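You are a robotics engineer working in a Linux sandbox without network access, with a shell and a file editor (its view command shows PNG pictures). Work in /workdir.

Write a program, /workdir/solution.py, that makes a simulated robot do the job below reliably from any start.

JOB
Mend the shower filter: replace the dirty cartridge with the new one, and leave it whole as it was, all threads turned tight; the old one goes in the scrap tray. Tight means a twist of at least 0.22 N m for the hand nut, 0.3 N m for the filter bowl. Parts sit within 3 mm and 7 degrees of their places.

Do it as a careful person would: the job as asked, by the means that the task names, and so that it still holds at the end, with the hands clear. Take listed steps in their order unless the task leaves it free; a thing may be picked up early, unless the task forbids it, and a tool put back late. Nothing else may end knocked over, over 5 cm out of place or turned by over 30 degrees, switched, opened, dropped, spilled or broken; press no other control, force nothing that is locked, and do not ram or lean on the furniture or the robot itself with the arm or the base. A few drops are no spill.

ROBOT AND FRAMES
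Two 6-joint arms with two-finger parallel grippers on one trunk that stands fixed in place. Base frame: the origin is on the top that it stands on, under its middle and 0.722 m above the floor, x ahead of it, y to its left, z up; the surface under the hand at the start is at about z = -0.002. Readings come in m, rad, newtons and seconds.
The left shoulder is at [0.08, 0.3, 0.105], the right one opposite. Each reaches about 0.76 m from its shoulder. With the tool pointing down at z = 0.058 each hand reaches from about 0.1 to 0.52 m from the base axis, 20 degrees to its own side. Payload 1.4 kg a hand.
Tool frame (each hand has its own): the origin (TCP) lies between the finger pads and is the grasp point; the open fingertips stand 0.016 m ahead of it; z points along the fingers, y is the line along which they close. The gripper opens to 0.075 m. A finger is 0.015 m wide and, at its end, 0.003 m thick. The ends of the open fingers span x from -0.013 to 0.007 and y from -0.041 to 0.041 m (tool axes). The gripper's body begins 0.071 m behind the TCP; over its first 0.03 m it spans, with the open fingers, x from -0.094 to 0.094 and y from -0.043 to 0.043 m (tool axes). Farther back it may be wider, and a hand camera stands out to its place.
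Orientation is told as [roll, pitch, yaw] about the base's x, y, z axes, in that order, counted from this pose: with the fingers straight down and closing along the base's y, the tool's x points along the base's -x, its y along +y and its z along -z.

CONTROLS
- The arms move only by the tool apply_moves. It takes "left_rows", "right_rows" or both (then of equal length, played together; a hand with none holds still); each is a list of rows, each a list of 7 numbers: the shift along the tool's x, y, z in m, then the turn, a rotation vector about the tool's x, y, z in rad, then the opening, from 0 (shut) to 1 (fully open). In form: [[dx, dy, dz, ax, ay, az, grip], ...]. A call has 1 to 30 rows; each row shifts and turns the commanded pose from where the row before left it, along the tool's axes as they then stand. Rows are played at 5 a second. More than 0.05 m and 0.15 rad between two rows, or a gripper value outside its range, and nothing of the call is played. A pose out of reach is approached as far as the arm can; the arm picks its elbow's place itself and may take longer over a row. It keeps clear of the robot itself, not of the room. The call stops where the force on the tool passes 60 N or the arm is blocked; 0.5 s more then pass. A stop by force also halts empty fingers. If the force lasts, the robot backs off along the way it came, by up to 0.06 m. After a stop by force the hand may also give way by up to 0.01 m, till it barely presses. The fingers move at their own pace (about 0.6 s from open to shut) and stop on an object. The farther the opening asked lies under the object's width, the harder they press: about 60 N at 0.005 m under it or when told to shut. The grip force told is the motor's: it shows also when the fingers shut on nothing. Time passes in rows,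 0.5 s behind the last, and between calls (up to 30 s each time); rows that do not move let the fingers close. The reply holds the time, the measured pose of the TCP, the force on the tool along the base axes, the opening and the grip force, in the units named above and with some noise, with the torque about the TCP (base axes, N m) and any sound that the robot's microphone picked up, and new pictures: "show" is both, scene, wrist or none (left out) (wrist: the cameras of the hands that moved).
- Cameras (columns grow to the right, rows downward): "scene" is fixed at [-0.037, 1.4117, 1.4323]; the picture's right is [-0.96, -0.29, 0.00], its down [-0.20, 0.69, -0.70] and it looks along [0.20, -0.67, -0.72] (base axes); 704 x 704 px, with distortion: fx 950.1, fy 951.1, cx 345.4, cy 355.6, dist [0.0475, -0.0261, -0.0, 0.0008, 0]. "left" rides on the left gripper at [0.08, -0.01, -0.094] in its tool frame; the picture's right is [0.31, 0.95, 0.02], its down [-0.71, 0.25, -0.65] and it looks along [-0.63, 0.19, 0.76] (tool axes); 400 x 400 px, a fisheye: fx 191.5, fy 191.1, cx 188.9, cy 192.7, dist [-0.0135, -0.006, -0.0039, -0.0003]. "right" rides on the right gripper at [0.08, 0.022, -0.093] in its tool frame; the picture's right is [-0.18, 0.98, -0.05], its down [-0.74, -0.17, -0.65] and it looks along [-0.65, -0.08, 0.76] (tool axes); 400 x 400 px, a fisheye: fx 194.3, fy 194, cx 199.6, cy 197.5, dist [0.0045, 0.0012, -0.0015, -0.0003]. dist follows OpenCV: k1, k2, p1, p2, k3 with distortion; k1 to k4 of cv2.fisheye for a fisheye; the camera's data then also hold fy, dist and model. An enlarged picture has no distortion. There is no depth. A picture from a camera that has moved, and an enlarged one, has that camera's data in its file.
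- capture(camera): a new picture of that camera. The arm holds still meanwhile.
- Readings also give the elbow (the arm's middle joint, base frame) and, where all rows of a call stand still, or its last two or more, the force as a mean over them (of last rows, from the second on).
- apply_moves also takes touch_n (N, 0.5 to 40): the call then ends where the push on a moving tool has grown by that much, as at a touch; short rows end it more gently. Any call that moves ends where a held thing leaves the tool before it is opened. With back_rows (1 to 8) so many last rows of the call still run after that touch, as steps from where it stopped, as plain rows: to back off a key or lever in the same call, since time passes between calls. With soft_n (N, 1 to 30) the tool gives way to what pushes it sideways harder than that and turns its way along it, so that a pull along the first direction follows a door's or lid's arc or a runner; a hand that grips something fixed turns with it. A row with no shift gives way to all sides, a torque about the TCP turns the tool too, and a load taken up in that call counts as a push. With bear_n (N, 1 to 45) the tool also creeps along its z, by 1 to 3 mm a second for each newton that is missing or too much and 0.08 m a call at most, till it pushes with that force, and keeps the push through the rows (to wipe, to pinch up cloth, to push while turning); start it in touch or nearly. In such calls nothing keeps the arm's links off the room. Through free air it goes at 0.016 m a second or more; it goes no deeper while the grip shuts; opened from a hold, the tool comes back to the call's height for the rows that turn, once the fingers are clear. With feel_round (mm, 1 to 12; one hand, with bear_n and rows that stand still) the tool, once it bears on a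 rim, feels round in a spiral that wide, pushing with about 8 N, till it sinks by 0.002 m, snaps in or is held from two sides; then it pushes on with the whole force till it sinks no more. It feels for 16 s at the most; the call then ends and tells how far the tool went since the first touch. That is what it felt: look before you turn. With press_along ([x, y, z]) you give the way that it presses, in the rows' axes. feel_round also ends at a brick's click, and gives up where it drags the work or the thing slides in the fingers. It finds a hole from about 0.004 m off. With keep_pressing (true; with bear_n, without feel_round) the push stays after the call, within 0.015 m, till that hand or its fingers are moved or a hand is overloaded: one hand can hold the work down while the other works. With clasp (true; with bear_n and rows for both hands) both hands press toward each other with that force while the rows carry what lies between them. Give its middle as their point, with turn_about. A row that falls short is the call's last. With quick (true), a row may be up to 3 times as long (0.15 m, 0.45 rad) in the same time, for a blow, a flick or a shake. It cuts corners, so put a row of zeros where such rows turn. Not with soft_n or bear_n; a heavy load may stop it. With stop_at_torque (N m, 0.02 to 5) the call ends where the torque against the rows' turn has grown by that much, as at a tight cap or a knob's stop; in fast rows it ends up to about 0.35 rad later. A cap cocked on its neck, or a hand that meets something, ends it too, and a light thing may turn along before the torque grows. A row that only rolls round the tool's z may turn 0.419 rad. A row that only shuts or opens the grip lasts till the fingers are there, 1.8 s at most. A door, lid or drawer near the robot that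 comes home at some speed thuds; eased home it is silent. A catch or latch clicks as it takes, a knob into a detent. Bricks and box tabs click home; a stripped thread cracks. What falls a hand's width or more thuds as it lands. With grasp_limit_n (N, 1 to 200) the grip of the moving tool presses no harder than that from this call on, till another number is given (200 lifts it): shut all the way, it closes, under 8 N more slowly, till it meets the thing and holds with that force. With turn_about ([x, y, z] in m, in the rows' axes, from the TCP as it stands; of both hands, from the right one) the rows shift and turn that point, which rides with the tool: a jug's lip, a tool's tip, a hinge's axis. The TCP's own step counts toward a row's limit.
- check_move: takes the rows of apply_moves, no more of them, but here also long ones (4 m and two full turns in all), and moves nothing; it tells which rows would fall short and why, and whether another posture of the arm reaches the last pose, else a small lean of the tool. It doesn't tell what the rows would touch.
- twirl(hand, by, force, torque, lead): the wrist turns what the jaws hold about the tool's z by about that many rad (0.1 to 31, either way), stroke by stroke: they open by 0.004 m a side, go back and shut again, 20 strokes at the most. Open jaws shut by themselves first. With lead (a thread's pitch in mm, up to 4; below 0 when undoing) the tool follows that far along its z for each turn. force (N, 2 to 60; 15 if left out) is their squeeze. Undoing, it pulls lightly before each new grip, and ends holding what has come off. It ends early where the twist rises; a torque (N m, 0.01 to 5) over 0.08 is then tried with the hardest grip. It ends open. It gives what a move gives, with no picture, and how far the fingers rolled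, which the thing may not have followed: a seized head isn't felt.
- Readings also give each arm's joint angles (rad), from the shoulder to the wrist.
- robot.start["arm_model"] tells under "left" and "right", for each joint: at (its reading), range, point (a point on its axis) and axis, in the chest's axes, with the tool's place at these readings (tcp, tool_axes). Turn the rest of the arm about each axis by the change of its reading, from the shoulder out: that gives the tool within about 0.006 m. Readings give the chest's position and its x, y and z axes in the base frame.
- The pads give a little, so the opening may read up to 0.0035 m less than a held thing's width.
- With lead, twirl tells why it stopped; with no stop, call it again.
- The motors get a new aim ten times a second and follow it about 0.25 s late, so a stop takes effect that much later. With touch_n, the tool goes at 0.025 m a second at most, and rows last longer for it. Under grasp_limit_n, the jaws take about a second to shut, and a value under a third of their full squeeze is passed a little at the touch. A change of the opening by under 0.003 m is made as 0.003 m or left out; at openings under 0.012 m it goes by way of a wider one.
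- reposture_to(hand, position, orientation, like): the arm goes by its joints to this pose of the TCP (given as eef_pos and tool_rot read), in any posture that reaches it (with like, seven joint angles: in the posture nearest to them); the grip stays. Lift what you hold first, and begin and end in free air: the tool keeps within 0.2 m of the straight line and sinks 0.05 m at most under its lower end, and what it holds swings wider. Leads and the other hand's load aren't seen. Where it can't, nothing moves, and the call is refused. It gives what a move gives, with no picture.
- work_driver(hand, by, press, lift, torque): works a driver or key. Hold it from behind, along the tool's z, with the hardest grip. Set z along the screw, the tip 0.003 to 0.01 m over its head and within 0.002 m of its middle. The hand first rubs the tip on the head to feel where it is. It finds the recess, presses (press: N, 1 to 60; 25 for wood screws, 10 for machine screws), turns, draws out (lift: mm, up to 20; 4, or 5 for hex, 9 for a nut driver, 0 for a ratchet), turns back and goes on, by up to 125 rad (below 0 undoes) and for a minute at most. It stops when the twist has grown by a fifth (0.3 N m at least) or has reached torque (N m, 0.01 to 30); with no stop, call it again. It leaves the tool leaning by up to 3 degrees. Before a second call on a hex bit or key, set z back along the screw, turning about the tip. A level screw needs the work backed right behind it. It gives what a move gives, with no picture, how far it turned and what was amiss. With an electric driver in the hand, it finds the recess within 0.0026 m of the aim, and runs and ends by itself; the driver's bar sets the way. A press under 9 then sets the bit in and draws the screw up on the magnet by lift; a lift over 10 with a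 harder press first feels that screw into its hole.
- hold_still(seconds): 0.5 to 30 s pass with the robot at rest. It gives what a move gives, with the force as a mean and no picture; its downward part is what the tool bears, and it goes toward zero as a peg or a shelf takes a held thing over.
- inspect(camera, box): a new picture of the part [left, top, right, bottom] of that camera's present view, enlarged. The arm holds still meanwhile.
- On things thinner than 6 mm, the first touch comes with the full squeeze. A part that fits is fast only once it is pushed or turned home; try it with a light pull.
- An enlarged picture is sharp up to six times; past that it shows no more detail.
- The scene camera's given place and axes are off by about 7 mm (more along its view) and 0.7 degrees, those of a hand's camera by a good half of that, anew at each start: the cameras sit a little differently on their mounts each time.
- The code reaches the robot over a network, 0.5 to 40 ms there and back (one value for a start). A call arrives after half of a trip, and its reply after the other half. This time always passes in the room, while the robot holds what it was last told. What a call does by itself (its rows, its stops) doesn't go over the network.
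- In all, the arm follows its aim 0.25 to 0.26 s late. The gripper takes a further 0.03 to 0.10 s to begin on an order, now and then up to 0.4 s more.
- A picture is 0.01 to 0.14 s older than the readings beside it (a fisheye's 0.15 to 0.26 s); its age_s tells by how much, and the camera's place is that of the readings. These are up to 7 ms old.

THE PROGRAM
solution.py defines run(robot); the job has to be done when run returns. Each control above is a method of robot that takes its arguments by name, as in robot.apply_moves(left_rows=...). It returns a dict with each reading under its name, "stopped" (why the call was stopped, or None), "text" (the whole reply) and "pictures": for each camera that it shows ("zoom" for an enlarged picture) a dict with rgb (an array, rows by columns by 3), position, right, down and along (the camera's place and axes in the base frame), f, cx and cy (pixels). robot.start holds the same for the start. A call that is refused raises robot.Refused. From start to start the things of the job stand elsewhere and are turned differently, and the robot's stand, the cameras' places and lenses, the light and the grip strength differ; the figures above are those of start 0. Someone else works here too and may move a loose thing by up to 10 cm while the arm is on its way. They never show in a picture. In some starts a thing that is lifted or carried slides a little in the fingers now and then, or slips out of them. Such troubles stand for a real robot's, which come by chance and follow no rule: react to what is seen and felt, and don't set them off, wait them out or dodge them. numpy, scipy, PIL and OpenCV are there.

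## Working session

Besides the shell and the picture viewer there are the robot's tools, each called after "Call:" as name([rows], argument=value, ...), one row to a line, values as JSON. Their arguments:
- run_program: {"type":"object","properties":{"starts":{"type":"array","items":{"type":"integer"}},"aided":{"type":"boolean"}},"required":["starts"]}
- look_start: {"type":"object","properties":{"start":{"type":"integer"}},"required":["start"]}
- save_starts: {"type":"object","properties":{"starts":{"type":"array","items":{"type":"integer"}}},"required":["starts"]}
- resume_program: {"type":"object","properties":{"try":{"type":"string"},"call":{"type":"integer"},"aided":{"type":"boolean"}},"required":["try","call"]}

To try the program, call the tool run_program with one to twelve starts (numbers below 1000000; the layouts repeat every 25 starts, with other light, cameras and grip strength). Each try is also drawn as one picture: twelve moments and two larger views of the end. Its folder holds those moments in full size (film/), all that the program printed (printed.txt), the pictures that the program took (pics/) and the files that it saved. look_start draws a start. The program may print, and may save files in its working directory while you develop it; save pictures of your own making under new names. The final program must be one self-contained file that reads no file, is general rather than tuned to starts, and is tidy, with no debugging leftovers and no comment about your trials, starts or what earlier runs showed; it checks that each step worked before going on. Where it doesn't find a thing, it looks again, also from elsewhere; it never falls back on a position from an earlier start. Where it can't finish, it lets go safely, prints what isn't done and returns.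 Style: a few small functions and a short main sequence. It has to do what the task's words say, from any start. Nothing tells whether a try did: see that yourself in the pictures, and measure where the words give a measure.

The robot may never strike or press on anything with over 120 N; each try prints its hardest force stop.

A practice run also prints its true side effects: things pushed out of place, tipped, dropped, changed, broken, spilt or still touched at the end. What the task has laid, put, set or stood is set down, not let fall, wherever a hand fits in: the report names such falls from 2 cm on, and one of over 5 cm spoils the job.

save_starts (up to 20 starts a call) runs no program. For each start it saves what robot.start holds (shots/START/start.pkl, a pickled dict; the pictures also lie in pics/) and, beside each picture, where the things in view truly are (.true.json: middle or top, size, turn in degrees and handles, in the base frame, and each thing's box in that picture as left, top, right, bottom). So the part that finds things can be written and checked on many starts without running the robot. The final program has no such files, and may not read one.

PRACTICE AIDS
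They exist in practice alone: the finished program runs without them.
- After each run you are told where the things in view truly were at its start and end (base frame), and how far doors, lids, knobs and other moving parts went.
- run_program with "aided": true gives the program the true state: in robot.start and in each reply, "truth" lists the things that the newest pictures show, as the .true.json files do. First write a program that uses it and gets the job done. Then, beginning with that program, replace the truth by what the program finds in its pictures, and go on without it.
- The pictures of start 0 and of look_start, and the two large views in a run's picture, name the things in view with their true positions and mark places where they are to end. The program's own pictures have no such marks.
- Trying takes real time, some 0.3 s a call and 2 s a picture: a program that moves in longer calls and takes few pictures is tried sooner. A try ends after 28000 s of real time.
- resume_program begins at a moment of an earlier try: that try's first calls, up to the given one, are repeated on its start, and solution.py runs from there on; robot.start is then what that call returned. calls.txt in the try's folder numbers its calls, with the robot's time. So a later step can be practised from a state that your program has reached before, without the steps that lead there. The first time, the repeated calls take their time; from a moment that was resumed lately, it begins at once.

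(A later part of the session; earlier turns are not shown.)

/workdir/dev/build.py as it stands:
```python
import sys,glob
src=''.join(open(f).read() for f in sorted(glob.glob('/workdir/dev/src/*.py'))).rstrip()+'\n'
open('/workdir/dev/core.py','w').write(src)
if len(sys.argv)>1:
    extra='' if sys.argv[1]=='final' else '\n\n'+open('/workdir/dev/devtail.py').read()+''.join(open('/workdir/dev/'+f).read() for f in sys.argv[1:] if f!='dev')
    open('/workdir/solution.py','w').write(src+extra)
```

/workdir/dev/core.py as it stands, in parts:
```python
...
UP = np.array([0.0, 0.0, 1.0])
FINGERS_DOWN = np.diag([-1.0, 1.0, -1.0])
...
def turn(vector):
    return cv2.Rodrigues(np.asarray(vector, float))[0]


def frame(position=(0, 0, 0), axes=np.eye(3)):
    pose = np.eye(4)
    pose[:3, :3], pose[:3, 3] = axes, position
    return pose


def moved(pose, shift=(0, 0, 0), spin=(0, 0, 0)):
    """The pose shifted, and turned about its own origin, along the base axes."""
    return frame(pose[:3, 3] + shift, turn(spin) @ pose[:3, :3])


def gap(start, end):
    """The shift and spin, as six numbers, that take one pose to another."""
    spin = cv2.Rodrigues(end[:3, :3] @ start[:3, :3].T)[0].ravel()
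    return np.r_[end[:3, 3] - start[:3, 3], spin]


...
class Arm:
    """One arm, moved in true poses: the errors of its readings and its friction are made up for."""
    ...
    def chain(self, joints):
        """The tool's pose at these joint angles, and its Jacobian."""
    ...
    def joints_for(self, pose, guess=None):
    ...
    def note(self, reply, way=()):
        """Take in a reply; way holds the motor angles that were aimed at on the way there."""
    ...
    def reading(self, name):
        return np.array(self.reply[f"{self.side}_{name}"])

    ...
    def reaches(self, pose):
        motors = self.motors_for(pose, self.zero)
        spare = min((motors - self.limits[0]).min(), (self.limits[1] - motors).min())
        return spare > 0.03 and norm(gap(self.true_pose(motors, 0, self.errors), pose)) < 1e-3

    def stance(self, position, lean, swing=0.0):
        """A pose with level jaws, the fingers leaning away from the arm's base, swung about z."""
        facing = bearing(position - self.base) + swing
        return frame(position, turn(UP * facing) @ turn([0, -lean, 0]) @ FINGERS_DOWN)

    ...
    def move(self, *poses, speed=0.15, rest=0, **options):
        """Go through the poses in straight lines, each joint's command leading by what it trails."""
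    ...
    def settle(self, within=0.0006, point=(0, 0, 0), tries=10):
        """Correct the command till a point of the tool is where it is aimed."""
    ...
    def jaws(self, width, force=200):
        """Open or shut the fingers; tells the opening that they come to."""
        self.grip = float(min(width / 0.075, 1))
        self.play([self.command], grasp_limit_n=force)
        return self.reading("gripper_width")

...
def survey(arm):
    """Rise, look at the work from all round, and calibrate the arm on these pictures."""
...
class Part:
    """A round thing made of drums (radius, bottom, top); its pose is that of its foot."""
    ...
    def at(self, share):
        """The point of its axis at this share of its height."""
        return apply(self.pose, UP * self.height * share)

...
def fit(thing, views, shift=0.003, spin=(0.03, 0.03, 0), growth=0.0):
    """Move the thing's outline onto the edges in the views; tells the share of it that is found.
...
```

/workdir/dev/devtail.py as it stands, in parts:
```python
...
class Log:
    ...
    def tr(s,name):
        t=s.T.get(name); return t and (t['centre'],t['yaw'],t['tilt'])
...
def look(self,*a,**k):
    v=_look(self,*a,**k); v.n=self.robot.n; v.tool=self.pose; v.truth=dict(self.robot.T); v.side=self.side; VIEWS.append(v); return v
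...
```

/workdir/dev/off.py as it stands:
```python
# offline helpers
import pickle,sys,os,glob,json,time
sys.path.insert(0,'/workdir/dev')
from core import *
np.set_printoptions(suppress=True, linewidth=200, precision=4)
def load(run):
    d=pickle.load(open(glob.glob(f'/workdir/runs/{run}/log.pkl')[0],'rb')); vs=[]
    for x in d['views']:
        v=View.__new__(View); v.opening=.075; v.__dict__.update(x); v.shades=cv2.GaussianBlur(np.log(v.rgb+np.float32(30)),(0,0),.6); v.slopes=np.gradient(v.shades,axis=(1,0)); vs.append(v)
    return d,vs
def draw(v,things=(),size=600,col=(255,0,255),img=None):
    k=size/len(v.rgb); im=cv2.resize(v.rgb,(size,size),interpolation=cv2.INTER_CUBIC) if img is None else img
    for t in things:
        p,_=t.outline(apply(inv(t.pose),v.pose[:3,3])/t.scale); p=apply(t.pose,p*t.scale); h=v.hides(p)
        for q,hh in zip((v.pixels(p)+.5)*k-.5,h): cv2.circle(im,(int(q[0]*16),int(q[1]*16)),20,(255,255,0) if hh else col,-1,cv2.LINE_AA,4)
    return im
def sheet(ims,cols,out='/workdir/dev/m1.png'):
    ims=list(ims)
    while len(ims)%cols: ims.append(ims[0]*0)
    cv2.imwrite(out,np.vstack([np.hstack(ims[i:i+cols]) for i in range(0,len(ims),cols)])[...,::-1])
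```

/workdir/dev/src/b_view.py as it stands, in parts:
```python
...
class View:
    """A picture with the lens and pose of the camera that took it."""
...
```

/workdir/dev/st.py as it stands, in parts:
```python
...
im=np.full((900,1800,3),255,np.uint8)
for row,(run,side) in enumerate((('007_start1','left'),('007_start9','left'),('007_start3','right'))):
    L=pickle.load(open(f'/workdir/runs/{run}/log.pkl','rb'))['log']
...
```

View /workdir/dev/m1.png

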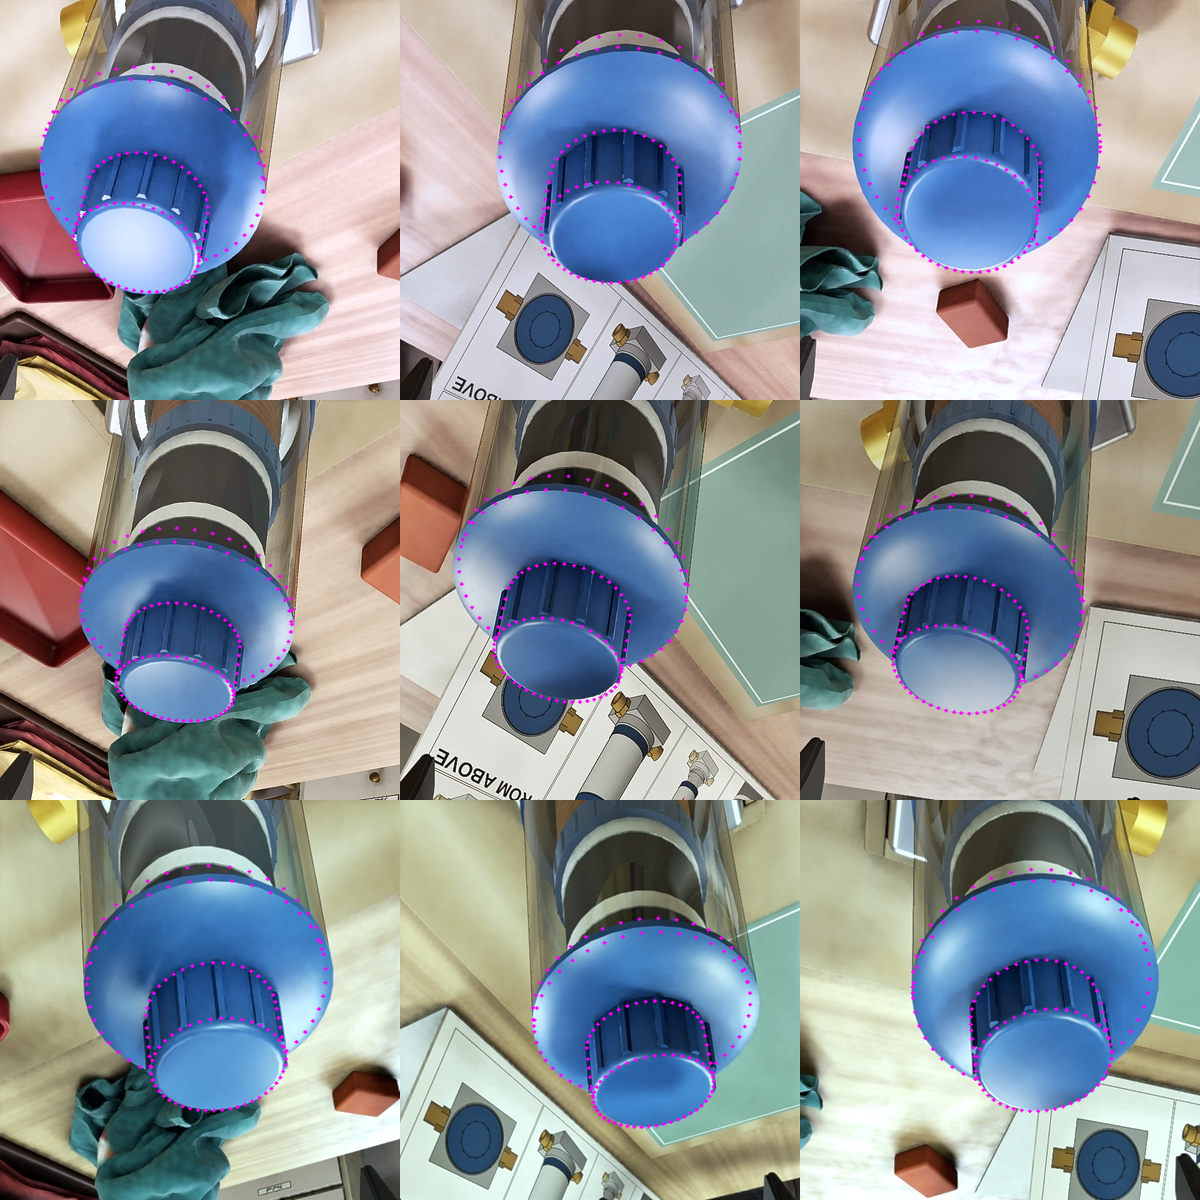

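```bash
cd /workdir/dev; cat >> devtail.py <<'EOF'
def save_arm(arm,name,**more):
    d={k:v for k,v in arm.__dict__.items() if k not in ('robot','lens','views')}
    pickle.dump(dict(arm=d,lens=arm.lens.__dict__,views=[v.__dict__ for v in arm.views],more=more),open(name+'.pkl','wb')); print('CHECKPOINT',name,'call',arm.robot.n)
def load_arm(robot,path):
    import glob
    d=pickle.load(open(glob.glob('/workdir/runs/'+path+'.pkl')[0],'rb')); arm=Arm.__new__(Arm); arm.__dict__.update(d['arm']); arm.robot=robot
    def mk(x):
        v=View.__new__(View); v.__dict__.update(x); return v
    arm.lens=mk(d['lens']); arm.views=[mk(x) for x in d['views']]
    return arm,d['more']
EOF
cat > e2.py <<'EOF'
PINCH=np.array([-.002,0,.009])
def hold(arm,p,lean,swing=0): return arm.stance(p,lean,swing)@frame(-PINCH)
def show(arm,tag,*names):
    r=arm.robot; print(r.n,tag,'F',arm.reading('ft_force'),'T',arm.reading('ft_torque'),'w',arm.reading('gripper_width'),'lag',(gap(arm.pose,arm.aim)*1e3).round(1),*[r.tr(n) for n in names])
@dev
def run(robot):
    c=np.array(robot.T['filter bowl']['centre']); top=c*[1,1,0]+UP*robot.T['filter bowl']['foot_top_z'][1]
    arm=Arm(robot,'left' if c[1]>0 else 'right')
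    m,n,sd=survey(arm); print(m*191,n,(arm.errors*1e3).round(1))
    b=Part('bowl',[(.0325,.091,.093),(.0175,.0985,.1145)],frame(top-UP*.1145))
    z=[]
    for sw in (-.8,.8,0):
        arm.move(arm.stance(top+UP*.045,.55 if sw else .4,sw),rest=2); arm.views.append(arm.look()); z.append(arm.look(top-UP*.04,.07))
    print(fit(b,z,.006,(.0,.0,0),.03),b.at(1),b.scale,top)
    knob=b.at(1)-UP*.006
    for lean in np.arange(0,1,.1): print(round(lean,1),[[int(arm.reaches(hold(arm,knob+UP*h,lean,s))) for s in (-1.5,-1.2,-.9,-.6,0,.6,.9,1.2,1.5)] for h in (0.01,.1)])
    lean=.3
    arm.jaws(.05)
    arm.move(hold(arm,knob+UP*.03,lean,-.7))
    save_arm(arm,'cp1',b=b.__dict__)
    arm.move(hold(arm,knob,lean,-.7),speed=.05); arm.settle(); show(arm,'at','filter bowl','filter head')
    for k in range(7):
        arm.jaws(0,30); show(arm,'shut','filter bowl','filter head')
        if k==0: arm.look()
        for a in ((-.65,-.6,-.55,-.5,-.4,0,.7) if k==0 else (.7,)):
            arm.move(*[hold(arm,knob,lean,s) for s in np.linspace(a0 if k==0 and a>-.65 else -.7,a,14 if k else 3)[1:]]); a0=a; show(arm,f'turn {a}','filter bowl','filter head')
        arm.jaws(.05); arm.move(*[hold(arm,knob,lean,s) for s in (.35,0,-.35,-.7)]); arm.settle()
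        v=arm.look(knob,.04); q=fit(b,[v],.002,(0,0,0)); print('fit',q,b.at(1),robot.T['filter bowl']); knob=b.at(1)-UP*.006
    save_arm(arm,'cp2',b=b.__dict__)
EOF
python3 build.py e2.py
```

```text
(no output)
```

Call:
run_program(starts=[12], aided=true)

```text
start 12: the program ran to its end; ended at 162 s after 145 calls; force stops 0; side effects: filter bowl is still touched; picture: runs/008_start12/film.png
truly, at the start (base frame, m): new cartridge middle [0.304, -0.242, 0.024], turned 19.0 degrees; spacer disc middle [0.338, 0.207, 0.081], turned -97.0 degrees; carbon block middle [0.338, 0.207, 0.101], turned -97.0 degrees; filter bowl middle [0.338, 0.207, 0.099], turned -97.0 degrees; dirty cartridge middle [0.338, 0.207, 0.057], turned -97.0 degrees; scrap tray top [0.386, 0.019, 0.009], turned 83.0 degrees; filter head middle [0.338, 0.207, 0.065], turned -97.0 degrees; folded yellow t-shirt middle [0.563, -0.258, 0.029], turned 84.0 degrees; folded red t-shirt middle [0.553, -0.25, 0.008], turned 82.0 degrees; linen tray middle [0.557, -0.255, -0.001], turned 83.0 degrees; service board middle [0.328, 0.128, 0.002], turned -97.0 degrees; blue dish middle [0.517, -0.436, 0.002], turned 91.0 degrees; filter leaflet middle [0.619, 0.464, 0.126], turned -97.0 degrees; cedar block middle [0.639, 0.194, 0.011], turned -59.0 degrees; scrap tray middle [0.386, 0.019, 0.017], turned 83.0 degrees; teal t-shirt middle [0.567, 0.003, 0.025], its own corners (two of the hem, then the upper outer ends) [[0.645, 0.003, -0.005], [0.584, -0.007, -0.006], [0.555, 0.096, -0.006], [0.623, -0.074, -0.006]], the middle of its top edge [0.493, 0.048, -0.001], 20% lying open
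truly, at the end (base frame, m): new cartridge middle [0.304, -0.242, 0.024], turned 19.0 degrees; spacer disc middle [0.338, 0.206, 0.081], turned -96.0 degrees; carbon block middle [0.338, 0.206, 0.101], turned -96.0 degrees; hand nut middle [0.338, 0.207, 0.123], turned 58.0 degrees; filter bowl middle [0.338, 0.207, 0.101], turned 38.0 degrees; dirty cartridge middle [0.338, 0.207, 0.057], turned -96.0 degrees; scrap tray top [0.386, 0.019, 0.009], turned 83.0 degrees; filter head middle [0.338, 0.207, 0.065], turned -96.0 degrees; service board middle [0.328, 0.128, 0.002], turned -97.0 degrees; folded yellow t-shirt middle [0.563, -0.258, 0.029], turned 84.0 degrees; folded red t-shirt middle [0.553, -0.25, 0.008], turned 82.0 degrees; linen tray middle [0.557, -0.255, -0.001], turned 83.0 degrees; blue dish middle [0.517, -0.436, 0.002], turned 91.0 degrees; scrap tray middle [0.386, 0.019, 0.017], turned 83.0 degrees; cedar block middle [0.639, 0.194, 0.011], turned -59.0 degrees; teal t-shirt middle [0.567, 0.003, 0.025], its own corners (two of the hem, then the upper outer ends) [[0.645, 0.003, -0.005], [0.584, -0.007, -0.006], [0.555, 0.096, -0.006], [0.623, -0.074, -0.006]], the middle of its top edge [0.493, 0.048, -0.001], 20% lying open
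```

```bash
cd /workdir; cat $(ls -d runs/* | tail -1)/out.txt | cut -c1-260
```

```text
0.21996453046290199 2535 [  0.   17.3  -2.  -27.8  27.5 -20.9   0.   20.   10.6   5.9  39.    0.    3.6  -1.    3.    4.6   2.4   0.2]
0.49322312499072984 [0.3455 0.2108 0.1506] 0.9982143108869568 [0.338 0.207 0.159]
0.0 [[0, 0, 0, 0, 0, 0, 0, 0, 0], [0, 0, 0, 0, 0, 0, 0, 0, 0]]
0.1 [[1, 1, 1, 1, 1, 1, 1, 1, 1], [0, 0, 0, 0, 0, 0, 0, 0, 0]]
0.2 [[1, 1, 1, 1, 1, 1, 1, 1, 1], [0, 0, 0, 0, 0, 0, 0, 0, 0]]
0.3 [[0, 1, 1, 1, 1, 1, 1, 1, 0], [0, 0, 0, 0, 0, 0, 0, 0, 0]]
0.4 [[0, 1, 1, 1, 1, 1, 1, 1, 0], [0, 0, 0, 0, 1, 0, 0, 0, 0]]
0.5 [[0, 1, 1, 1, 1, 1, 1, 1, 0], [0, 0, 0, 1, 1, 1, 0, 0, 0]]
0.6 [[0, 1, 1, 1, 1, 1, 1, 1, 0], [0, 0, 0, 1, 1, 1, 0, 0, 0]]
0.7 [[0, 1, 1, 1, 1, 1, 1, 1, 0], [0, 0, 1, 1, 1, 1, 1, 0, 0]]
0.8 [[0, 1, 1, 1, 1, 1, 1, 1, 0], [0, 0, 1, 1, 1, 1, 1, 0, 0]]
0.9 [[0, 1, 1, 1, 1, 1, 1, 1, 0], [0, 0, 1, 1, 1, 1, 1, 0, 0]]
CHECKPOINT cp1 call 36
47 at F [-1.1  0.3 -0.6] T [0.   0.   0.01] w 0.0502 lag [ 1.1 -0.3 -1.9  1.1  6.4 -0.2] ([0.338, 0.207, 0.099], -97.0, 0) ([0.338, 0.207, 0.065], -97.0, 0)
48 shut F [-3.8 -0.2  0. ] T [ 0.04 -0.29  0.02] w 0.034 lag [-0.3 -0.2 -1.4  0.1  7.8  2.1] ([0.338, 0.207, 0.099], -97.0, 0) ([0.338, 0.207, 0.065], -97.0, 0)
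50 turn -0.65 F [4.2 0.3 3.9] T [-0.09  0.28 -0.25] w 0.034 lag [-0.4 -1.  -1.4 -3.9 10.7 22.1] ([0.338, 0.206, 0.099], -95.0, 0) ([0.338, 0.206, 0.065], -96.0, 0)
51 turn -0.6 F [2.6 0.2 0.6] T [-0.04  0.11 -0.29] w 0.034 lag [-0.6 -0.8 -1.5 -3.9 11.7 22.9] ([0.338, 0.207, 0.099], -93.0, 0) ([0.338, 0.207, 0.065], -96.0, 0)
52 turn -0.55 F [2.8 1.3 2. ] T [-0.02  0.2  -0.29] w 0.034 lag [-0.4 -0.7 -1.6 -7.3 12.2 22. ] ([0.338, 0.207, 0.099], -90.0, 0) ([0.338, 0.207, 0.065], -96.0, 0)
53 turn -0.5 F [1.1 1.9 2.1] T [-0.03 -0.07 -0.24] w 0.034 lag [-0.5 -0.7 -1.6 -7.4 10.1 26.5] ([0.338, 0.207, 0.099], -87.0, 0) ([0.338, 0.207, 0.065], -96.0, 0)
54 turn -0.4 F [ 3.6 -0.5  4.1] T [ 0.12  0.25 -0.21] w 0.034 lag [-0.5 -1.4 -1.5 -7.3 11.7 25.1] ([0.338, 0.207, 0.099], -82.0, 0) ([0.338, 0.207, 0.065], -95.0, 0)
55 turn 0 F [ 1.6 -1.6  3.9] T [ 0.37 -0.05 -0.07] w 0.034 lag [ -0.2  -2.1  -1.9 -11.9   6.8  17.4] ([0.338, 0.207, 0.099], -58.0, 1) ([0.338, 0.207, 0.066], -96.0, 0)
56 turn 0.7 F [-0.6 -0.1  2.9] T [ 0.39  0.21 -0.1 ] w 0.034 lag [ -0.1  -2.6  -2.5 -18.8   8.3  16.3] ([0.338, 0.209, 0.1], -18.0, 1) ([0.338, 0.208, 0.066], -96.0, 1)
fit 0.5343900953289922 [0.346  0.2108 0.1507] {'name': 'filter bowl', 'centre': [0.338, 0.207, 0.099], 'size': [0.069, 0.069, 0.12], 'yaw': -18.0, 'tilt': 0, 'foot_top_z': [0.039, 0.159]}
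70 shut F [-0.2 -1.   0. ] T [ 0.07 -0.17 -0.01] w 0.0343 lag [-0.2 -0.4  0.9 -0.2 -0.4  1.6] ([0.338, 0.207, 0.099], -18.0, 0) ([0.338, 0.207, 0.065], -96.0, 0)
71 turn 0.7 F [ 0.7 -0.4  3.1] T [ 0.43  0.39 -0.14] w 0.0343 lag [  0.7  -2.6  -0.1 -13.5   3.   18.5] ([0.338, 0.209, 0.1], 61.0, 1) ([0.338, 0.208, 0.066], -96.0, 1)
fit 0.5107843887501452 [0.3466 0.2118 0.1503] {'name': 'filter bowl', 'centre': [0.338, 0.207, 0.1], 'size': [0.069, 0.069, 0.12], 'yaw': 58.0, 'tilt': 0, 'foot_top_z': [0.04, 0.159]}
80 shut F [ 1.6 -0.3 -0.1] T [-0.08  0.12  0.01] w 0.034 lag [-0.1 -0.1  0.8 -2.  -1.6 -0.1] ([0.338, 0.207, 0.1], 58.0, 0) ([0.338, 0.207, 0.065], -96.0, 0)
81 turn 0.7 F [-1.  -0.2  1.5] T [ 0.41  0.3  -0.11] w 0.034 lag [ 1.2 -2.4 -1.  -8.3  5.1 22.1] ([0.338, 0.209, 0.101], 137.0, 1) ([0.338, 0.208, 0.066], -96.0, 1)
fit 0.5189562271854937 [0.3468 0.2115 0.1511] {'name': 'filter bowl', 'centre': [0.338, 0.207, 0.1], 'size': [0.069, 0.069, 0.12], 'yaw': 129.0, 'tilt': 0, 'foot_top_z': [0.04, 0.16]}
92 shut F [-0.1 -0.3  0. ] T [-0.04  0.03 -0.01] w 0.034 lag [ 0.8 -0.5  0.7 -0.2 -4.2 -0.6] ([0.338, 0.207, 0.1], 129.0, 0) ([0.338, 0.207, 0.065], -96.0, 0)
93 turn 0.7 F [-1.2  0.3  0.5] T [ 0.38  0.35 -0.08] w 0.034 lag [  1.7  -2.2   0.1 -10.5   1.   16.3] ([0.338, 0.209, 0.101], -152.0, 1) ([0.338, 0.208, 0.066], -96.0, 1)
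fit 0.5345929695451827 [0.347  0.2114 0.1513] {'name': 'filter bowl', 'centre': [0.338, 0.207, 0.1], 'size': [0.069, 0.069, 0.12], 'yaw': -160.0, 'tilt': 0, 'foot_top_z': [0.04, 0.16]}
107 shut F [-0.8 -0.2 -0.6] T [ 0.1  -0.19  0.  ] w 0.034 lag [ 0.2 -0.   0.2  3.9 -1.   2. ] ([0.338, 0.207, 0.1], -161.0, 0) ([0.338, 0.207, 0.065], -96.0, 0)
108 turn 0.7 F [-0.7  0.5  2.5] T [ 0.4   0.32 -0.15] w 0.034 lag [ 0.8 -3.4 -0.9 -7.4  5.4 21.5] ([0.338, 0.209, 0.102], -82.0, 2) ([0.338, 0.208, 0.066], -96.0, 2)
fit 0.5337048988873733 [0.3469 0.2108 0.152 ] {'name': 'filter bowl', 'centre': [0.338, 0.207, 0.101], 'size': [0.069, 0.069, 0.12], 'yaw': -93.0, 'tilt': 0, 'foot_top_z': [0.041, 0.161]}
122 shut F [-1.5  0.2  0. ] T [ 0.02 -0.11  0.01] w 0.0343 lag [ 0.9 -0.2  0.5  5.  -2.4 -2.1] ([0.338, 0.207, 0.101], -92.0, 0) ([0.338, 0.207, 0.065], -96.0, 0)
123 turn 0.7 F [-2.7  0.2 -0.1] T [ 0.31 -0.11 -0.09] w 0.0343 lag [ 0.9 -3.2 -0.  -6.7  1.6 14.4] ([0.338, 0.209, 0.102], -14.0, 1) ([0.338, 0.208, 0.066], -96.0, 1)
fit 0.5225295625868137 [0.3465 0.2113 0.1522] {'name': 'filter bowl', 'centre': [0.338, 0.207, 0.101], 'size': [0.069, 0.069, 0.12], 'yaw': -29.0, 'tilt': 0, 'foot_top_z': [0.041, 0.161]}
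131 shut F [ 2.3  0.  -0.1] T [-0.02  0.1  -0.04] w 0.034 lag [-0.3  0.4  0.5  0.9  5.4  2. ] ([0.338, 0.207, 0.101], -29.0, 0) ([0.338, 0.207, 0.065], -96.0, 0)
132 turn 0.7 F [0.1 0.5 2.7] T [ 0.38  0.29 -0.13] w 0.034 lag [ -1.   -3.3  -0.3 -11.2   7.1  17.9] ([0.338, 0.209, 0.102], 50.0, 2) ([0.338, 0.208, 0.066], -96.0, 2)
fit 0.49661100144175624 [0.3469 0.2115 0.1526] {'name': 'filter bowl', 'centre': [0.338, 0.207, 0.101], 'size': [0.069, 0.069, 0.12], 'yaw': 38.0, 'tilt': 0, 'foot_top_z': [0.041, 0.161]}
CHECKPOINT cp2 call 145
real time 311 cpu 3
```

```bash
cd /workdir/dev; cat > t1.py <<'EOF'
from off import *
d,vs=load('008*'); T=vs[13].truth['filter bowl']
z=[vs[13],vs[15],vs[17]]
b=Part('bowl',[(.0325,.091,.093),(.0175,.0985,.1145)],frame([*T['centre'][:2],T['foot_top_z'][1]-.1145]))
q=fit(b,z,.006,(.0,.0,0),.03); print(q,b.at(1),b.scale)
sheet([draw(v,[b],500) for v in z+[vs[18],vs[19],vs[-1]]],3)
EOF
python3 t1.py
```

```text
0.49322312499072984 [0.3455 0.2108 0.1506] 0.9982143108869568
```

View /workdir/dev/m1.png

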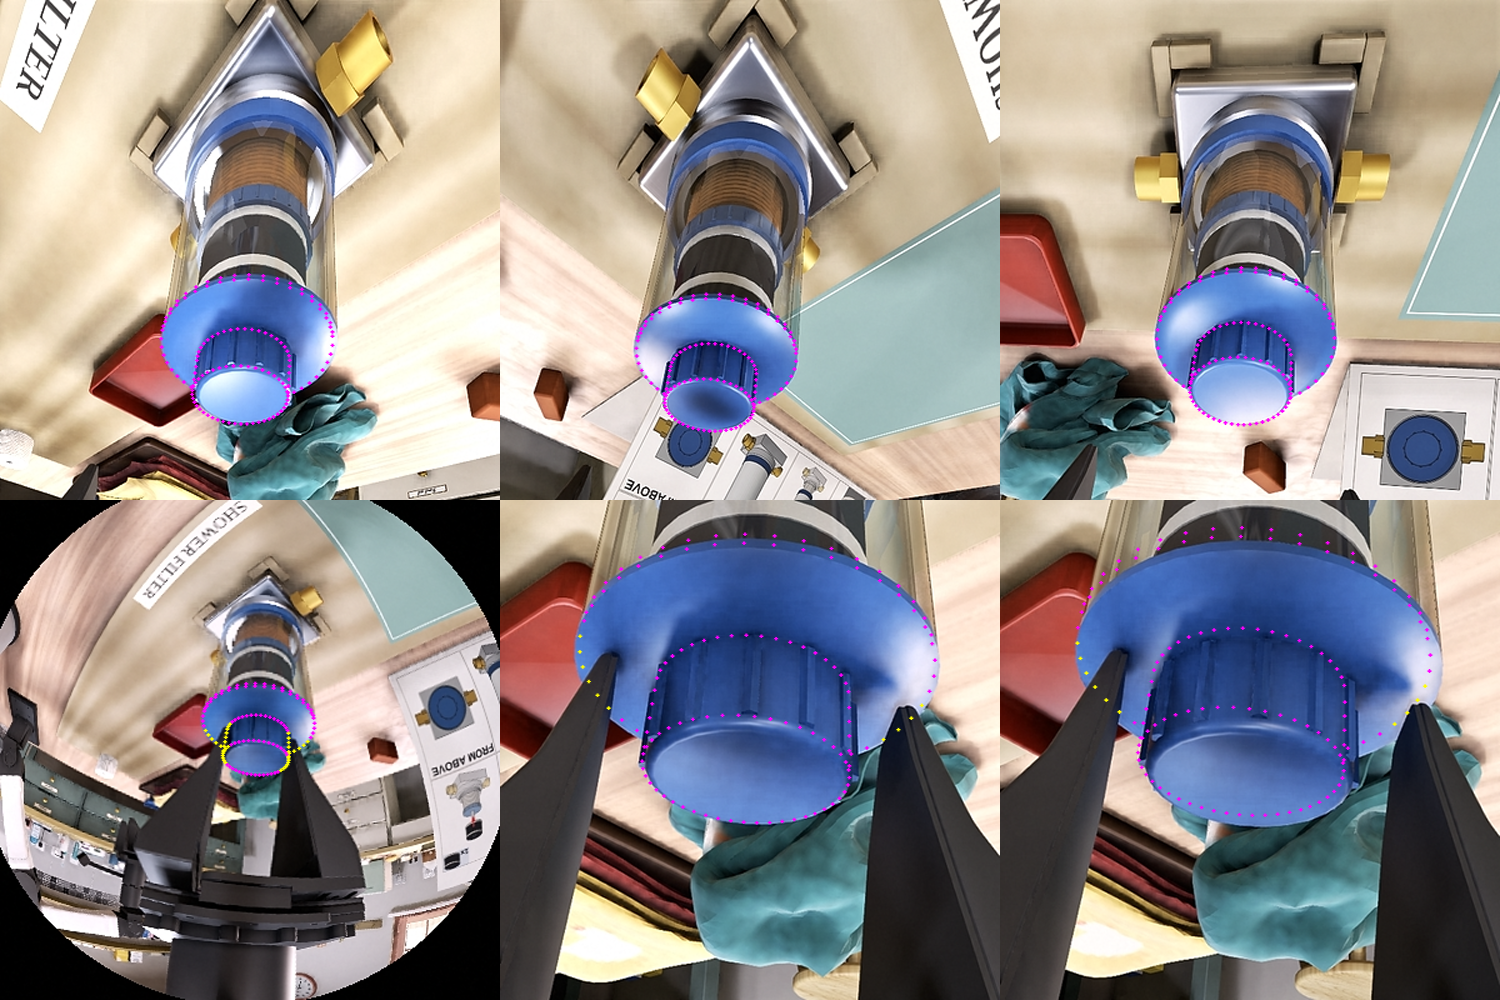

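```bash
cd /workdir/dev
cat >> off.py <<'EOF'
class FR:
    def __init__(s,start): s.start=start
def replay(d,side='left'):
    """per call: cmd joints, measured joints, joint torques"""
    arm=Arm(FR(d['log'][0][2]),side); cmd=arm.read_pose; out=[]; q=arm.motors
    for i,(n,k,o) in enumerate(d['log']):
        if n=='apply_moves' and side+'_rows' in k:
            for r in k[side+'_rows']:
                cmd=cmd@frame(r[:3],turn(r[3:6])); q=arm.joints_for(cmd,q)
            arm.note(o,[q]); J=arm.chain(arm.motors)[1]
            out.append((i,q,arm.motors,J.T@np.r_[arm.reading('ft_force'),arm.reading('ft_torque')],len(k[side+'_rows'])))
    return out
def scatter(xs,ys,size=300,lim=None,title=''):
    im=np.full((size,size,3),255,np.uint8); xs=np.array(xs);ys=np.array(ys)
    lx,ly=lim or (np.abs(xs).max()*1.05,np.abs(ys).max()*1.05)
    cv2.line(im,(size//2,0),(size//2,size),(200,200,200));cv2.line(im,(0,size//2),(size,size//2),(200,200,200));cv2.rectangle(im,(0,0),(size-1,size-1),(0,0,0))
    for x,y in zip(xs,ys): cv2.circle(im,(int(size/2*(1+x/lx)),int(size/2*(1-y/ly))),2,(200,0,0),-1)
    cv2.putText(im,f'{title} x{lx:.3g} y{ly:.3g}',(3,12),0,.4,(0,0,0)); return im
EOF
cat > t2.py <<'EOF'
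from off import *
ims=[]
for r,s in (('008*','left'),('007_start9','left'),('007_start3','right')):
    d,vs=load(r); o=replay(d,s)
    e=np.array([x[1]-x[2] for x in o]); t=np.array([x[3] for x in o])
    ims+=[scatter(e[:,j]*1e3,t[:,j],250,title=f'j{j+1}') for j in range(6)]
    print(r,[ (np.polyfit(e[:,j],t[:,j],1).round(2).tolist(), np.std(t[:,j]-np.polyval(np.polyfit(e[:,j],t[:,j],1),e[:,j])).round(2)) for j in range(6)])
    if r=='008*':
        for x in o:
            if x[0] in (56,71,81,93,108,123,132,58,73,83): print(x[0],((x[1]-x[2])*1e3).round(1),x[3].round(2))
sheet(ims,6)
EOF
python3 t2.py
```

```text
008* [([-12.76, 0.09], np.float64(0.19)), ([14.84, -0.05], np.float64(0.27)), ([-49.41, -0.37], np.float64(0.53)), ([15.2, -0.03], np.float64(0.43)), ([1.67, 0.01], np.float64(0.12)), ([-8.73, 0.04], np.float64(0.07))]
56 [  0.7  11.9  -2.7   3.2 -11.1  23.7] [ 0.18 -0.48 -0.35  0.39  0.23 -0.23]
58 [  0.1   9.  -10.4  11.1 -11.2  -6. ] [ 0.22  0.38  0.99  0.59 -0.09  0.07]
71 [  3.9  12.7 -12.9   9.9  -3.3  27.5] [ 0.18 -0.28 -0.5   0.25  0.22 -0.26]
73 [ -1.7   7.2 -11.4  11.7  -8.4  -6.8] [ 0.19  0.12  0.28  0.15 -0.09  0.1 ]
81 [  5.5  17.8 -14.6  11.1   2.1  31.6] [ 0.26 -0.03  0.19  0.6   0.18 -0.25]
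83 [  3.5  10.5 -13.4  22.3   4.   -2.3] [ 0.56  0.45  1.29  0.74 -0.26  0.14]
93 [  3.5  15.  -15.7   8.9  -0.5  24. ] [ 0.11  0.25  0.58  0.74  0.21 -0.24]
108 [  9.3  18.2 -15.4  12.7   3.5  34.6] [ 0.08 -0.28 -0.08  0.57  0.28 -0.31]
123 [  9.6  14.9 -15.3  11.    3.9  27.5] [ 0.28 -0.12  0.57  0.64  0.19 -0.21]
132 [  8.6  12.  -11.6  14.8  -1.5  31.4] [-0.02 -0.33 -0.33  0.35  0.32 -0.27]
007_start9 [([-31.1, 0.05], np.float64(0.2)), ([5.08, 0.08], np.float64(0.35)), ([-58.97, 0.11], np.float64(0.54)), ([10.36, 0.13], np.float64(0.51)), ([2.13, 0.02], np.float64(0.11)), ([-2.86, -0.0], np.float64(0.04))]
007_start3 [([-33.38, 0.01], np.float64(0.21)), ([9.74, 0.05], np.float64(0.49)), ([-59.52, -0.09], np.float64(0.75)), ([15.47, 0.04], np.float64(0.65)), ([1.96, 0.02], np.float64(0.11)), ([-3.85, -0.01], np.float64(0.04))]
```

View /workdir/dev/m1.png

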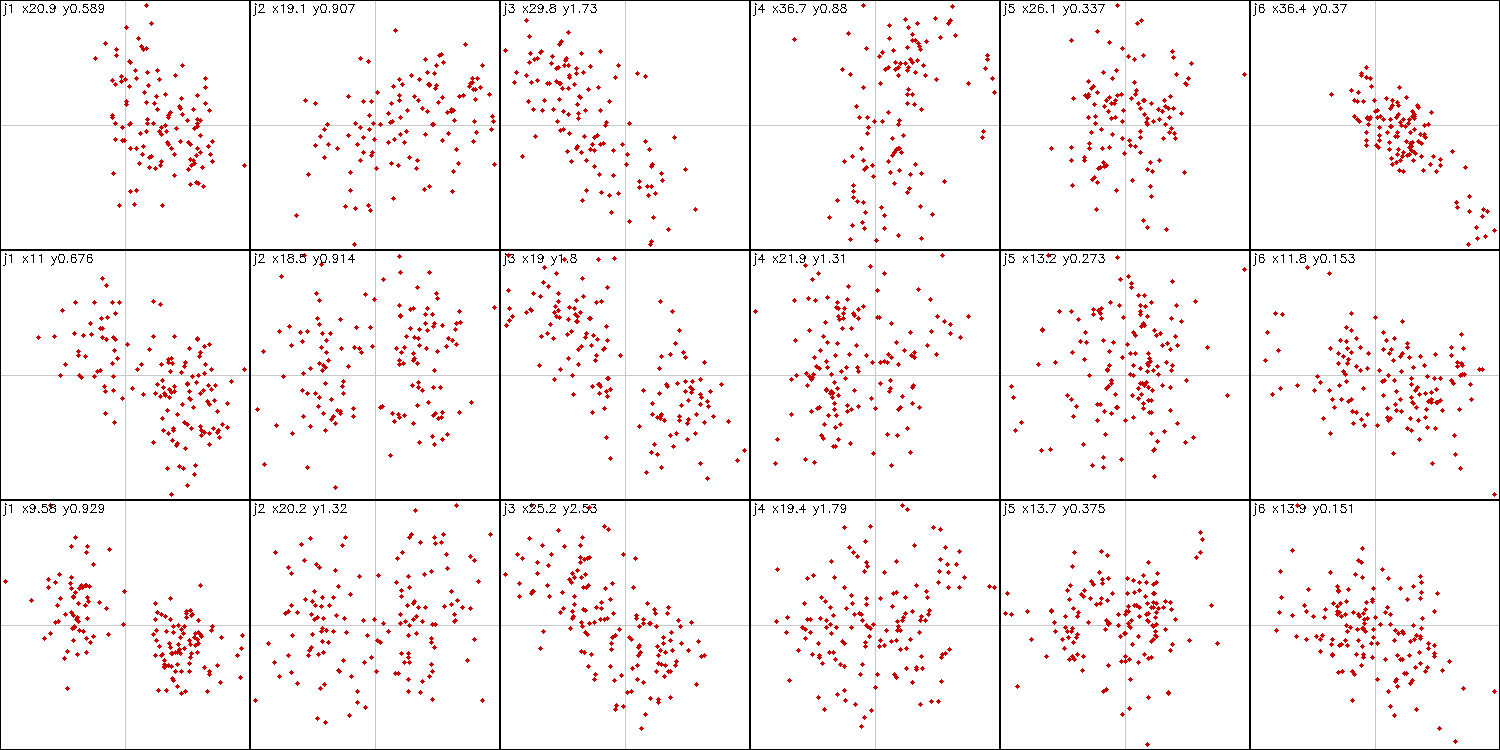

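```bash
cd /workdir/dev; cat > t2.py <<'EOF'
from off import *
ims=[]
for r,s in (('008*','left'),('007_start9','left'),('007_start3','right'),('007_start1','left')):
    d,vs=load(r); o=replay(d,s)
    e=np.array([x[1]-x[2] for x in o]); n=np.arange(len(e))-len(e)/2
    ims+=[scatter(n,e[:,j]*1e3,220,lim=(len(e)/2+1,30),title=f'j{j+1}') for j in range(6)]
    if r=='008*':
        for a,x in zip(o,o[1:]):
            if 106<x[0]<124: print(x[0],x[4],'dcmd',((x[1]-a[1])*1e3).round(1),'dmeas',((x[2]-a[2])*1e3).round(1),'lag',((x[1]-x[2])*1e3).round(1))
        print(d['log'][108][2]['text'])
sheet(ims,6)
EOF
python3 t2.py
```

```text
107 1 dcmd [0. 0. 0. 0. 0. 0.] dmeas [ 1.2  0.3  0.   1.1 -1.7 -1.1] lag [  9.5  -0.9 -11.    7.2  -1.6  14.4]
108 13 dcmd [  48.7    9.5    0.8    0.7  410.4 1402.8] dmeas [  48.9   -9.5    5.2   -4.9  405.2 1382.5] lag [  9.3  18.2 -15.4  12.7   3.5  34.6]
109 1 dcmd [0. 0. 0. 0. 0. 0.] dmeas [-2.3  2.9  0.9 -0.6 -3.5 15.7] lag [ 11.6  15.2 -16.3  13.3   7.   18.9]
110 16 dcmd [  -65.8     0.1    -0.1     0.1  -409.8 -1419.7] dmeas [  -56.4    -1.      4.5   -19.7  -408.4 -1398.3] lag [  2.3  16.4 -20.9  33.1   5.6  -2.6]
111 1 dcmd [ 11.2   7.5 -11.2  20.9  10.4   9. ] dmeas [  4.3  10.4 -12.1  32.3   7.6  -0.2] lag [  9.2  13.5 -20.   21.7   8.4   6.7]
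112 1 dcmd [  5.  -16.6  -1.5 -30.    5.3   2.9] dmeas [  1.1  -2.1   0.4 -14.5   3.6  -0.3] lag [ 13.1  -1.  -21.9   6.2  10.1  10. ]
113 1 dcmd [ 5.   4.2 -1.8  6.7  2.4  3.2] dmeas [ 4.7  0.  -0.2  0.5  4.4  0.7] lag [ 13.4   3.2 -23.6  12.5   8.1  12.5]
114 1 dcmd [  1.7   0.9  -1.7   6.3 -13.9   3.2] dmeas [ 4.4  0.3 -2.9  0.9 -1.3  6.4] lag [ 10.7   3.8 -22.4  17.9  -4.4   9.3]
115 1 dcmd [-20.1   0.6   0.6   5.6  -1.1 -14.2] dmeas [-11.3   0.2  -0.5   3.1   0.2 -11.3] lag [  1.8   4.2 -21.3  20.4  -5.8   6.4]
116 1 dcmd [ 8.4  0.5 24.7  3.2 -1.1  6.5] dmeas [ 2.6 -0.6  5.   6.7 -2.2  2.1] lag [ 7.6  5.2 -1.6 16.9 -4.6 10.9]
117 1 dcmd [  2.4   0.9  -4.2 -21.8  -0.5   5.9] dmeas [ 1.8 -0.1  0.2 -1.6  1.5  6.8] lag [ 8.3  6.3 -6.  -3.2 -6.6  9.9]
118 1 dcmd [ 2.4  1.  -3.1 -0.9 -0.5  0.4] dmeas [-0.3 -1.1  1.1 -0.8 -0.7 -0.2] lag [ 11.    8.3 -10.3  -3.3  -6.4  10.5]
119 1 dcmd [ 2.4  1.9 -4.  -0.3 -0.5  0.4] dmeas [ 0.8 -0.1 -1.1  1.   0.2  0.8] lag [ 12.6  10.3 -13.1  -4.6  -7.1  10.2]
120 1 dcmd [ 2.4  1.9 -3.1 -1.1 -0.5 -0.1] dmeas [ 0.3  0.1 -0.1 -0.1  0.1  0.3] lag [ 14.6  12.1 -16.2  -5.6  -7.7   9.8]
122 1 dcmd [0. 0. 0. 0. 0. 0.] dmeas [ 0.6 -0.4  0.8 -2.3 -7.2 -1.1] lag [ 14.   12.5 -17.   -3.2  -0.5  10.9]
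123 13 dcmd [  46.8   -2.4    2.3   13.8  409.9 1402.3] dmeas [  51.2   -4.8    0.6   -0.4  405.5 1385.8] lag [  9.6  14.9 -15.3  11.    3.9  27.5]
time: 121.6
left_eef_pos: [0.3334, 0.2095, 0.1599]
left_tool_rot: [-0.019, -0.288, 0.396]
left_ft_force: [-0.7, 0.5, 2.5]
left_ft_torque: [0.4, 0.32, -0.15]
left_gripper_width: 0.034
left_gripper_force: 27.8
left_joint angles: [0.321, -0.019, 0.0, 1.691, 1.237, 1.744, 0.696]
left_elbow: [0.074, 0.295, 0.3691]
right_eef_pos: [0.3962, -0.2947, 0.1244]
right_tool_rot: [0.007, 0.017, 0.002]
right_ft_force: [0.0, -0.1, -0.3]
right_ft_torque: [-0.03, 0.0, 0.0]
right_gripper_width: 0.0749
right_gripper_force: 0.0
right_joint angles: [0.01, 0.443, 0.0, 1.288, 1.428, 1.564, 0.009]
right_elbow: [0.193, -0.2991, 0.3441]
left joints allow a turn about the tool's z of: [2.967, -1.222]
chest position: [0.0001, -0.0, 0.1051]
chest axes: [[1.0, 0.0, 0.0], [0.0, 1.0, 0.0001], [0.0, -0.0001, 1.0]]
```

View /workdir/dev/m1.png

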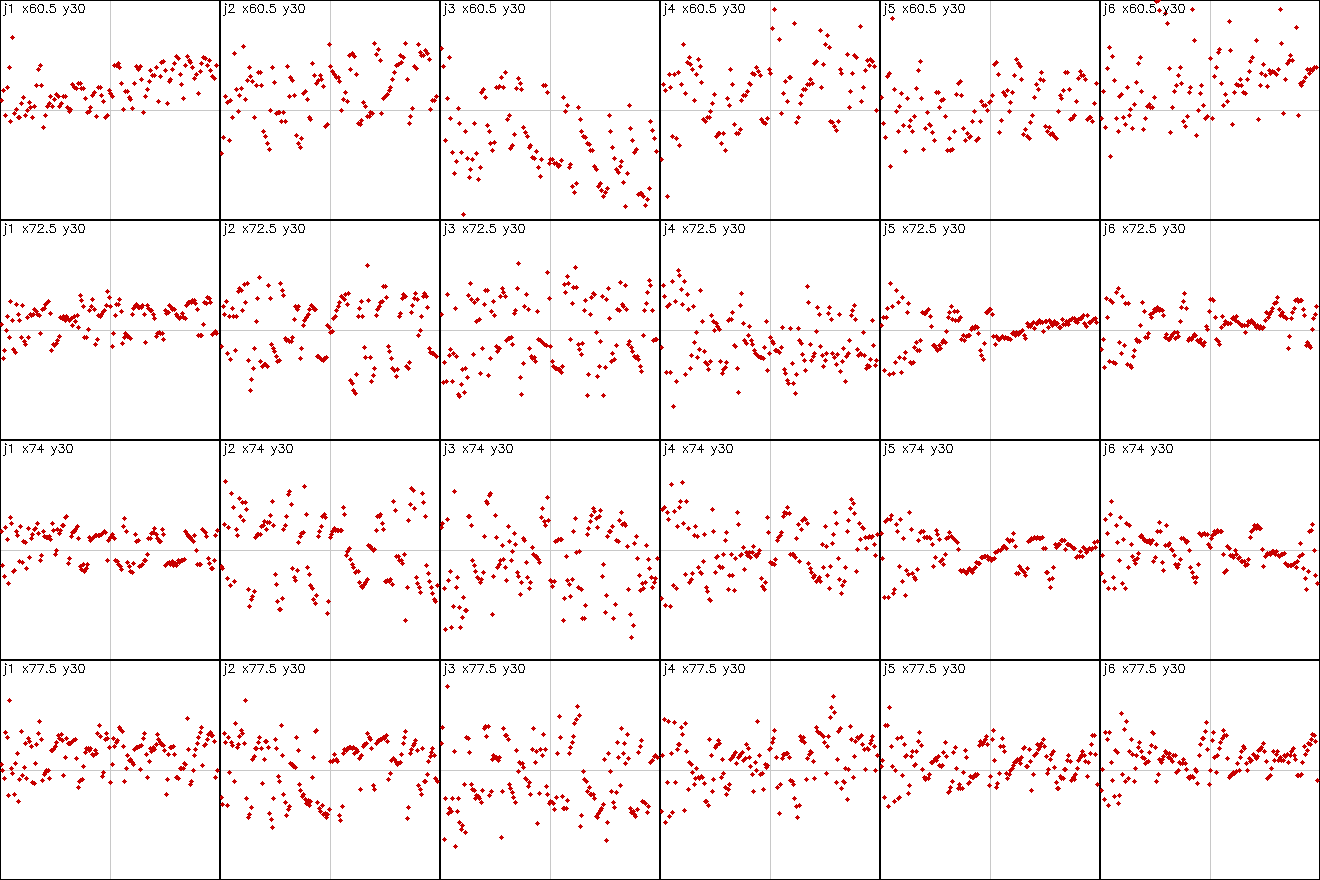

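```bash
cd /workdir/dev; cat > e3.py <<'EOF'
@dev
def run(robot):
    arm=Arm(robot,'left')
    arm.move(arm.stance(arm.pose[:3, 3] * [1, 1, 0] + UP * 0.23, 0.6))
    P=arm.stance(np.array([.27,.43,.13]),.25); arm.move(moved(P,UP*.1,[0,-.3,0]),P)
    ref=arm.command
    def rows(r): arm.note(robot.apply_moves(left_rows=r)); return (gap(ref,arm.read_pose)*1e3).round(1)
    def sync():
        e=Rotation.from_matrix(ref[:3,:3]@FINGERS_DOWN).as_euler('xyz'); t=arm.reply['time']
        arm.note(robot.reposture_to(hand='left',position=ref[:3,3].tolist(),orientation=e.tolist(),like=list(arm.reading('joint angles')))); print('sync',round(arm.reply['time']-t,1),(gap(ref,arm.read_pose)*1e3).round(1))
    def probe(): return rows([[0,.01,-.01,0,0,0,1]]*2+[[0,-.01,.01,0,0,0,1]]*2+[[0]*6+[1]]*2)
    for i in range(6): print('probe',probe())
    for k in range(3):
        for i in range(20): g=rows([[0]*6+[1]])
        print('zero',g,probe())
    for k in range(3):
        for i in range(10): rows([[.002,.002,.002,0,0,0,1]]); g=rows([[-.002,-.002,-.002,0,0,0,1]])
        print('small',g,probe())
    sync(); print(probe())
    for k in range(3):
        for i in range(3): rows([[0,0,0,.03,0,.1,1]]*10); g=rows([[0,0,0,-.03,0,-.1,1]]*10)
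        print('yaw',g,probe())
    sync(); print(probe())
    for k in range(3):
        for i in range(3): rows([[0]*6+[.3]]); g=rows([[0]*6+[1]])
        print('grip',g,probe())
    for i in range(4): sync(); print(probe())
EOF
python3 build.py e3.py
```

```text
(no output)
```

Call:
run_program(starts=[12], aided=true)

```text
start 12: the program ran to its end; ended at 202 s after 188 calls; force stops 0; side effects: none; picture: runs/009_start12/film.png
truly, at the start (base frame, m): new cartridge middle [0.304, -0.242, 0.024], turned 19.0 degrees; spacer disc middle [0.338, 0.207, 0.081], turned -97.0 degrees; carbon block middle [0.338, 0.207, 0.101], turned -97.0 degrees; filter bowl middle [0.338, 0.207, 0.099], turned -97.0 degrees; dirty cartridge middle [0.338, 0.207, 0.057], turned -97.0 degrees; scrap tray top [0.386, 0.019, 0.009], turned 83.0 degrees; filter head middle [0.338, 0.207, 0.065], turned -97.0 degrees; folded yellow t-shirt middle [0.563, -0.258, 0.029], turned 84.0 degrees; folded red t-shirt middle [0.553, -0.25, 0.008], turned 82.0 degrees; linen tray middle [0.557, -0.255, -0.001], turned 83.0 degrees; service board middle [0.328, 0.128, 0.002], turned -97.0 degrees; blue dish middle [0.517, -0.436, 0.002], turned 91.0 degrees; filter leaflet middle [0.619, 0.464, 0.126], turned -97.0 degrees; cedar block middle [0.639, 0.194, 0.011], turned -59.0 degrees; scrap tray middle [0.386, 0.019, 0.017], turned 83.0 degrees; teal t-shirt middle [0.567, 0.003, 0.025], its own corners (two of the hem, then the upper outer ends) [[0.645, 0.003, -0.005], [0.584, -0.007, -0.006], [0.555, 0.096, -0.006], [0.623, -0.074, -0.006]], the middle of its top edge [0.493, 0.048, -0.001], 20% lying open
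truly, at the end (base frame, m): new cartridge middle [0.304, -0.242, 0.024], turned 19.0 degrees; spacer disc middle [0.338, 0.207, 0.081], turned -97.0 degrees; carbon block middle [0.338, 0.207, 0.101], turned -97.0 degrees; filter bowl middle [0.338, 0.207, 0.099], turned -97.0 degrees; dirty cartridge middle [0.338, 0.207, 0.057], turned -97.0 degrees; scrap tray top [0.386, 0.019, 0.009], turned 83.0 degrees; folded yellow t-shirt middle [0.563, -0.258, 0.029], turned 84.0 degrees; folded red t-shirt middle [0.553, -0.25, 0.008], turned 82.0 degrees; linen tray middle [0.557, -0.255, -0.001], turned 83.0 degrees; blue dish middle [0.517, -0.436, 0.002], turned 91.0 degrees; filter head middle [0.338, 0.207, 0.065], turned -97.0 degrees; scrap tray middle [0.386, 0.019, 0.017], turned 83.0 degrees; service board middle [0.328, 0.128, 0.002], turned -97.0 degrees; filter leaflet middle [0.619, 0.464, 0.126], turned -97.0 degrees; teal t-shirt middle [0.567, 0.003, 0.025], its own corners (two of the hem, then the upper outer ends) [[0.645, 0.003, -0.005], [0.584, -0.007, -0.006], [0.555, 0.096, -0.006], [0.623, -0.074, -0.006]], the middle of its top edge [0.493, 0.048, -0.001], 20% lying open
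```

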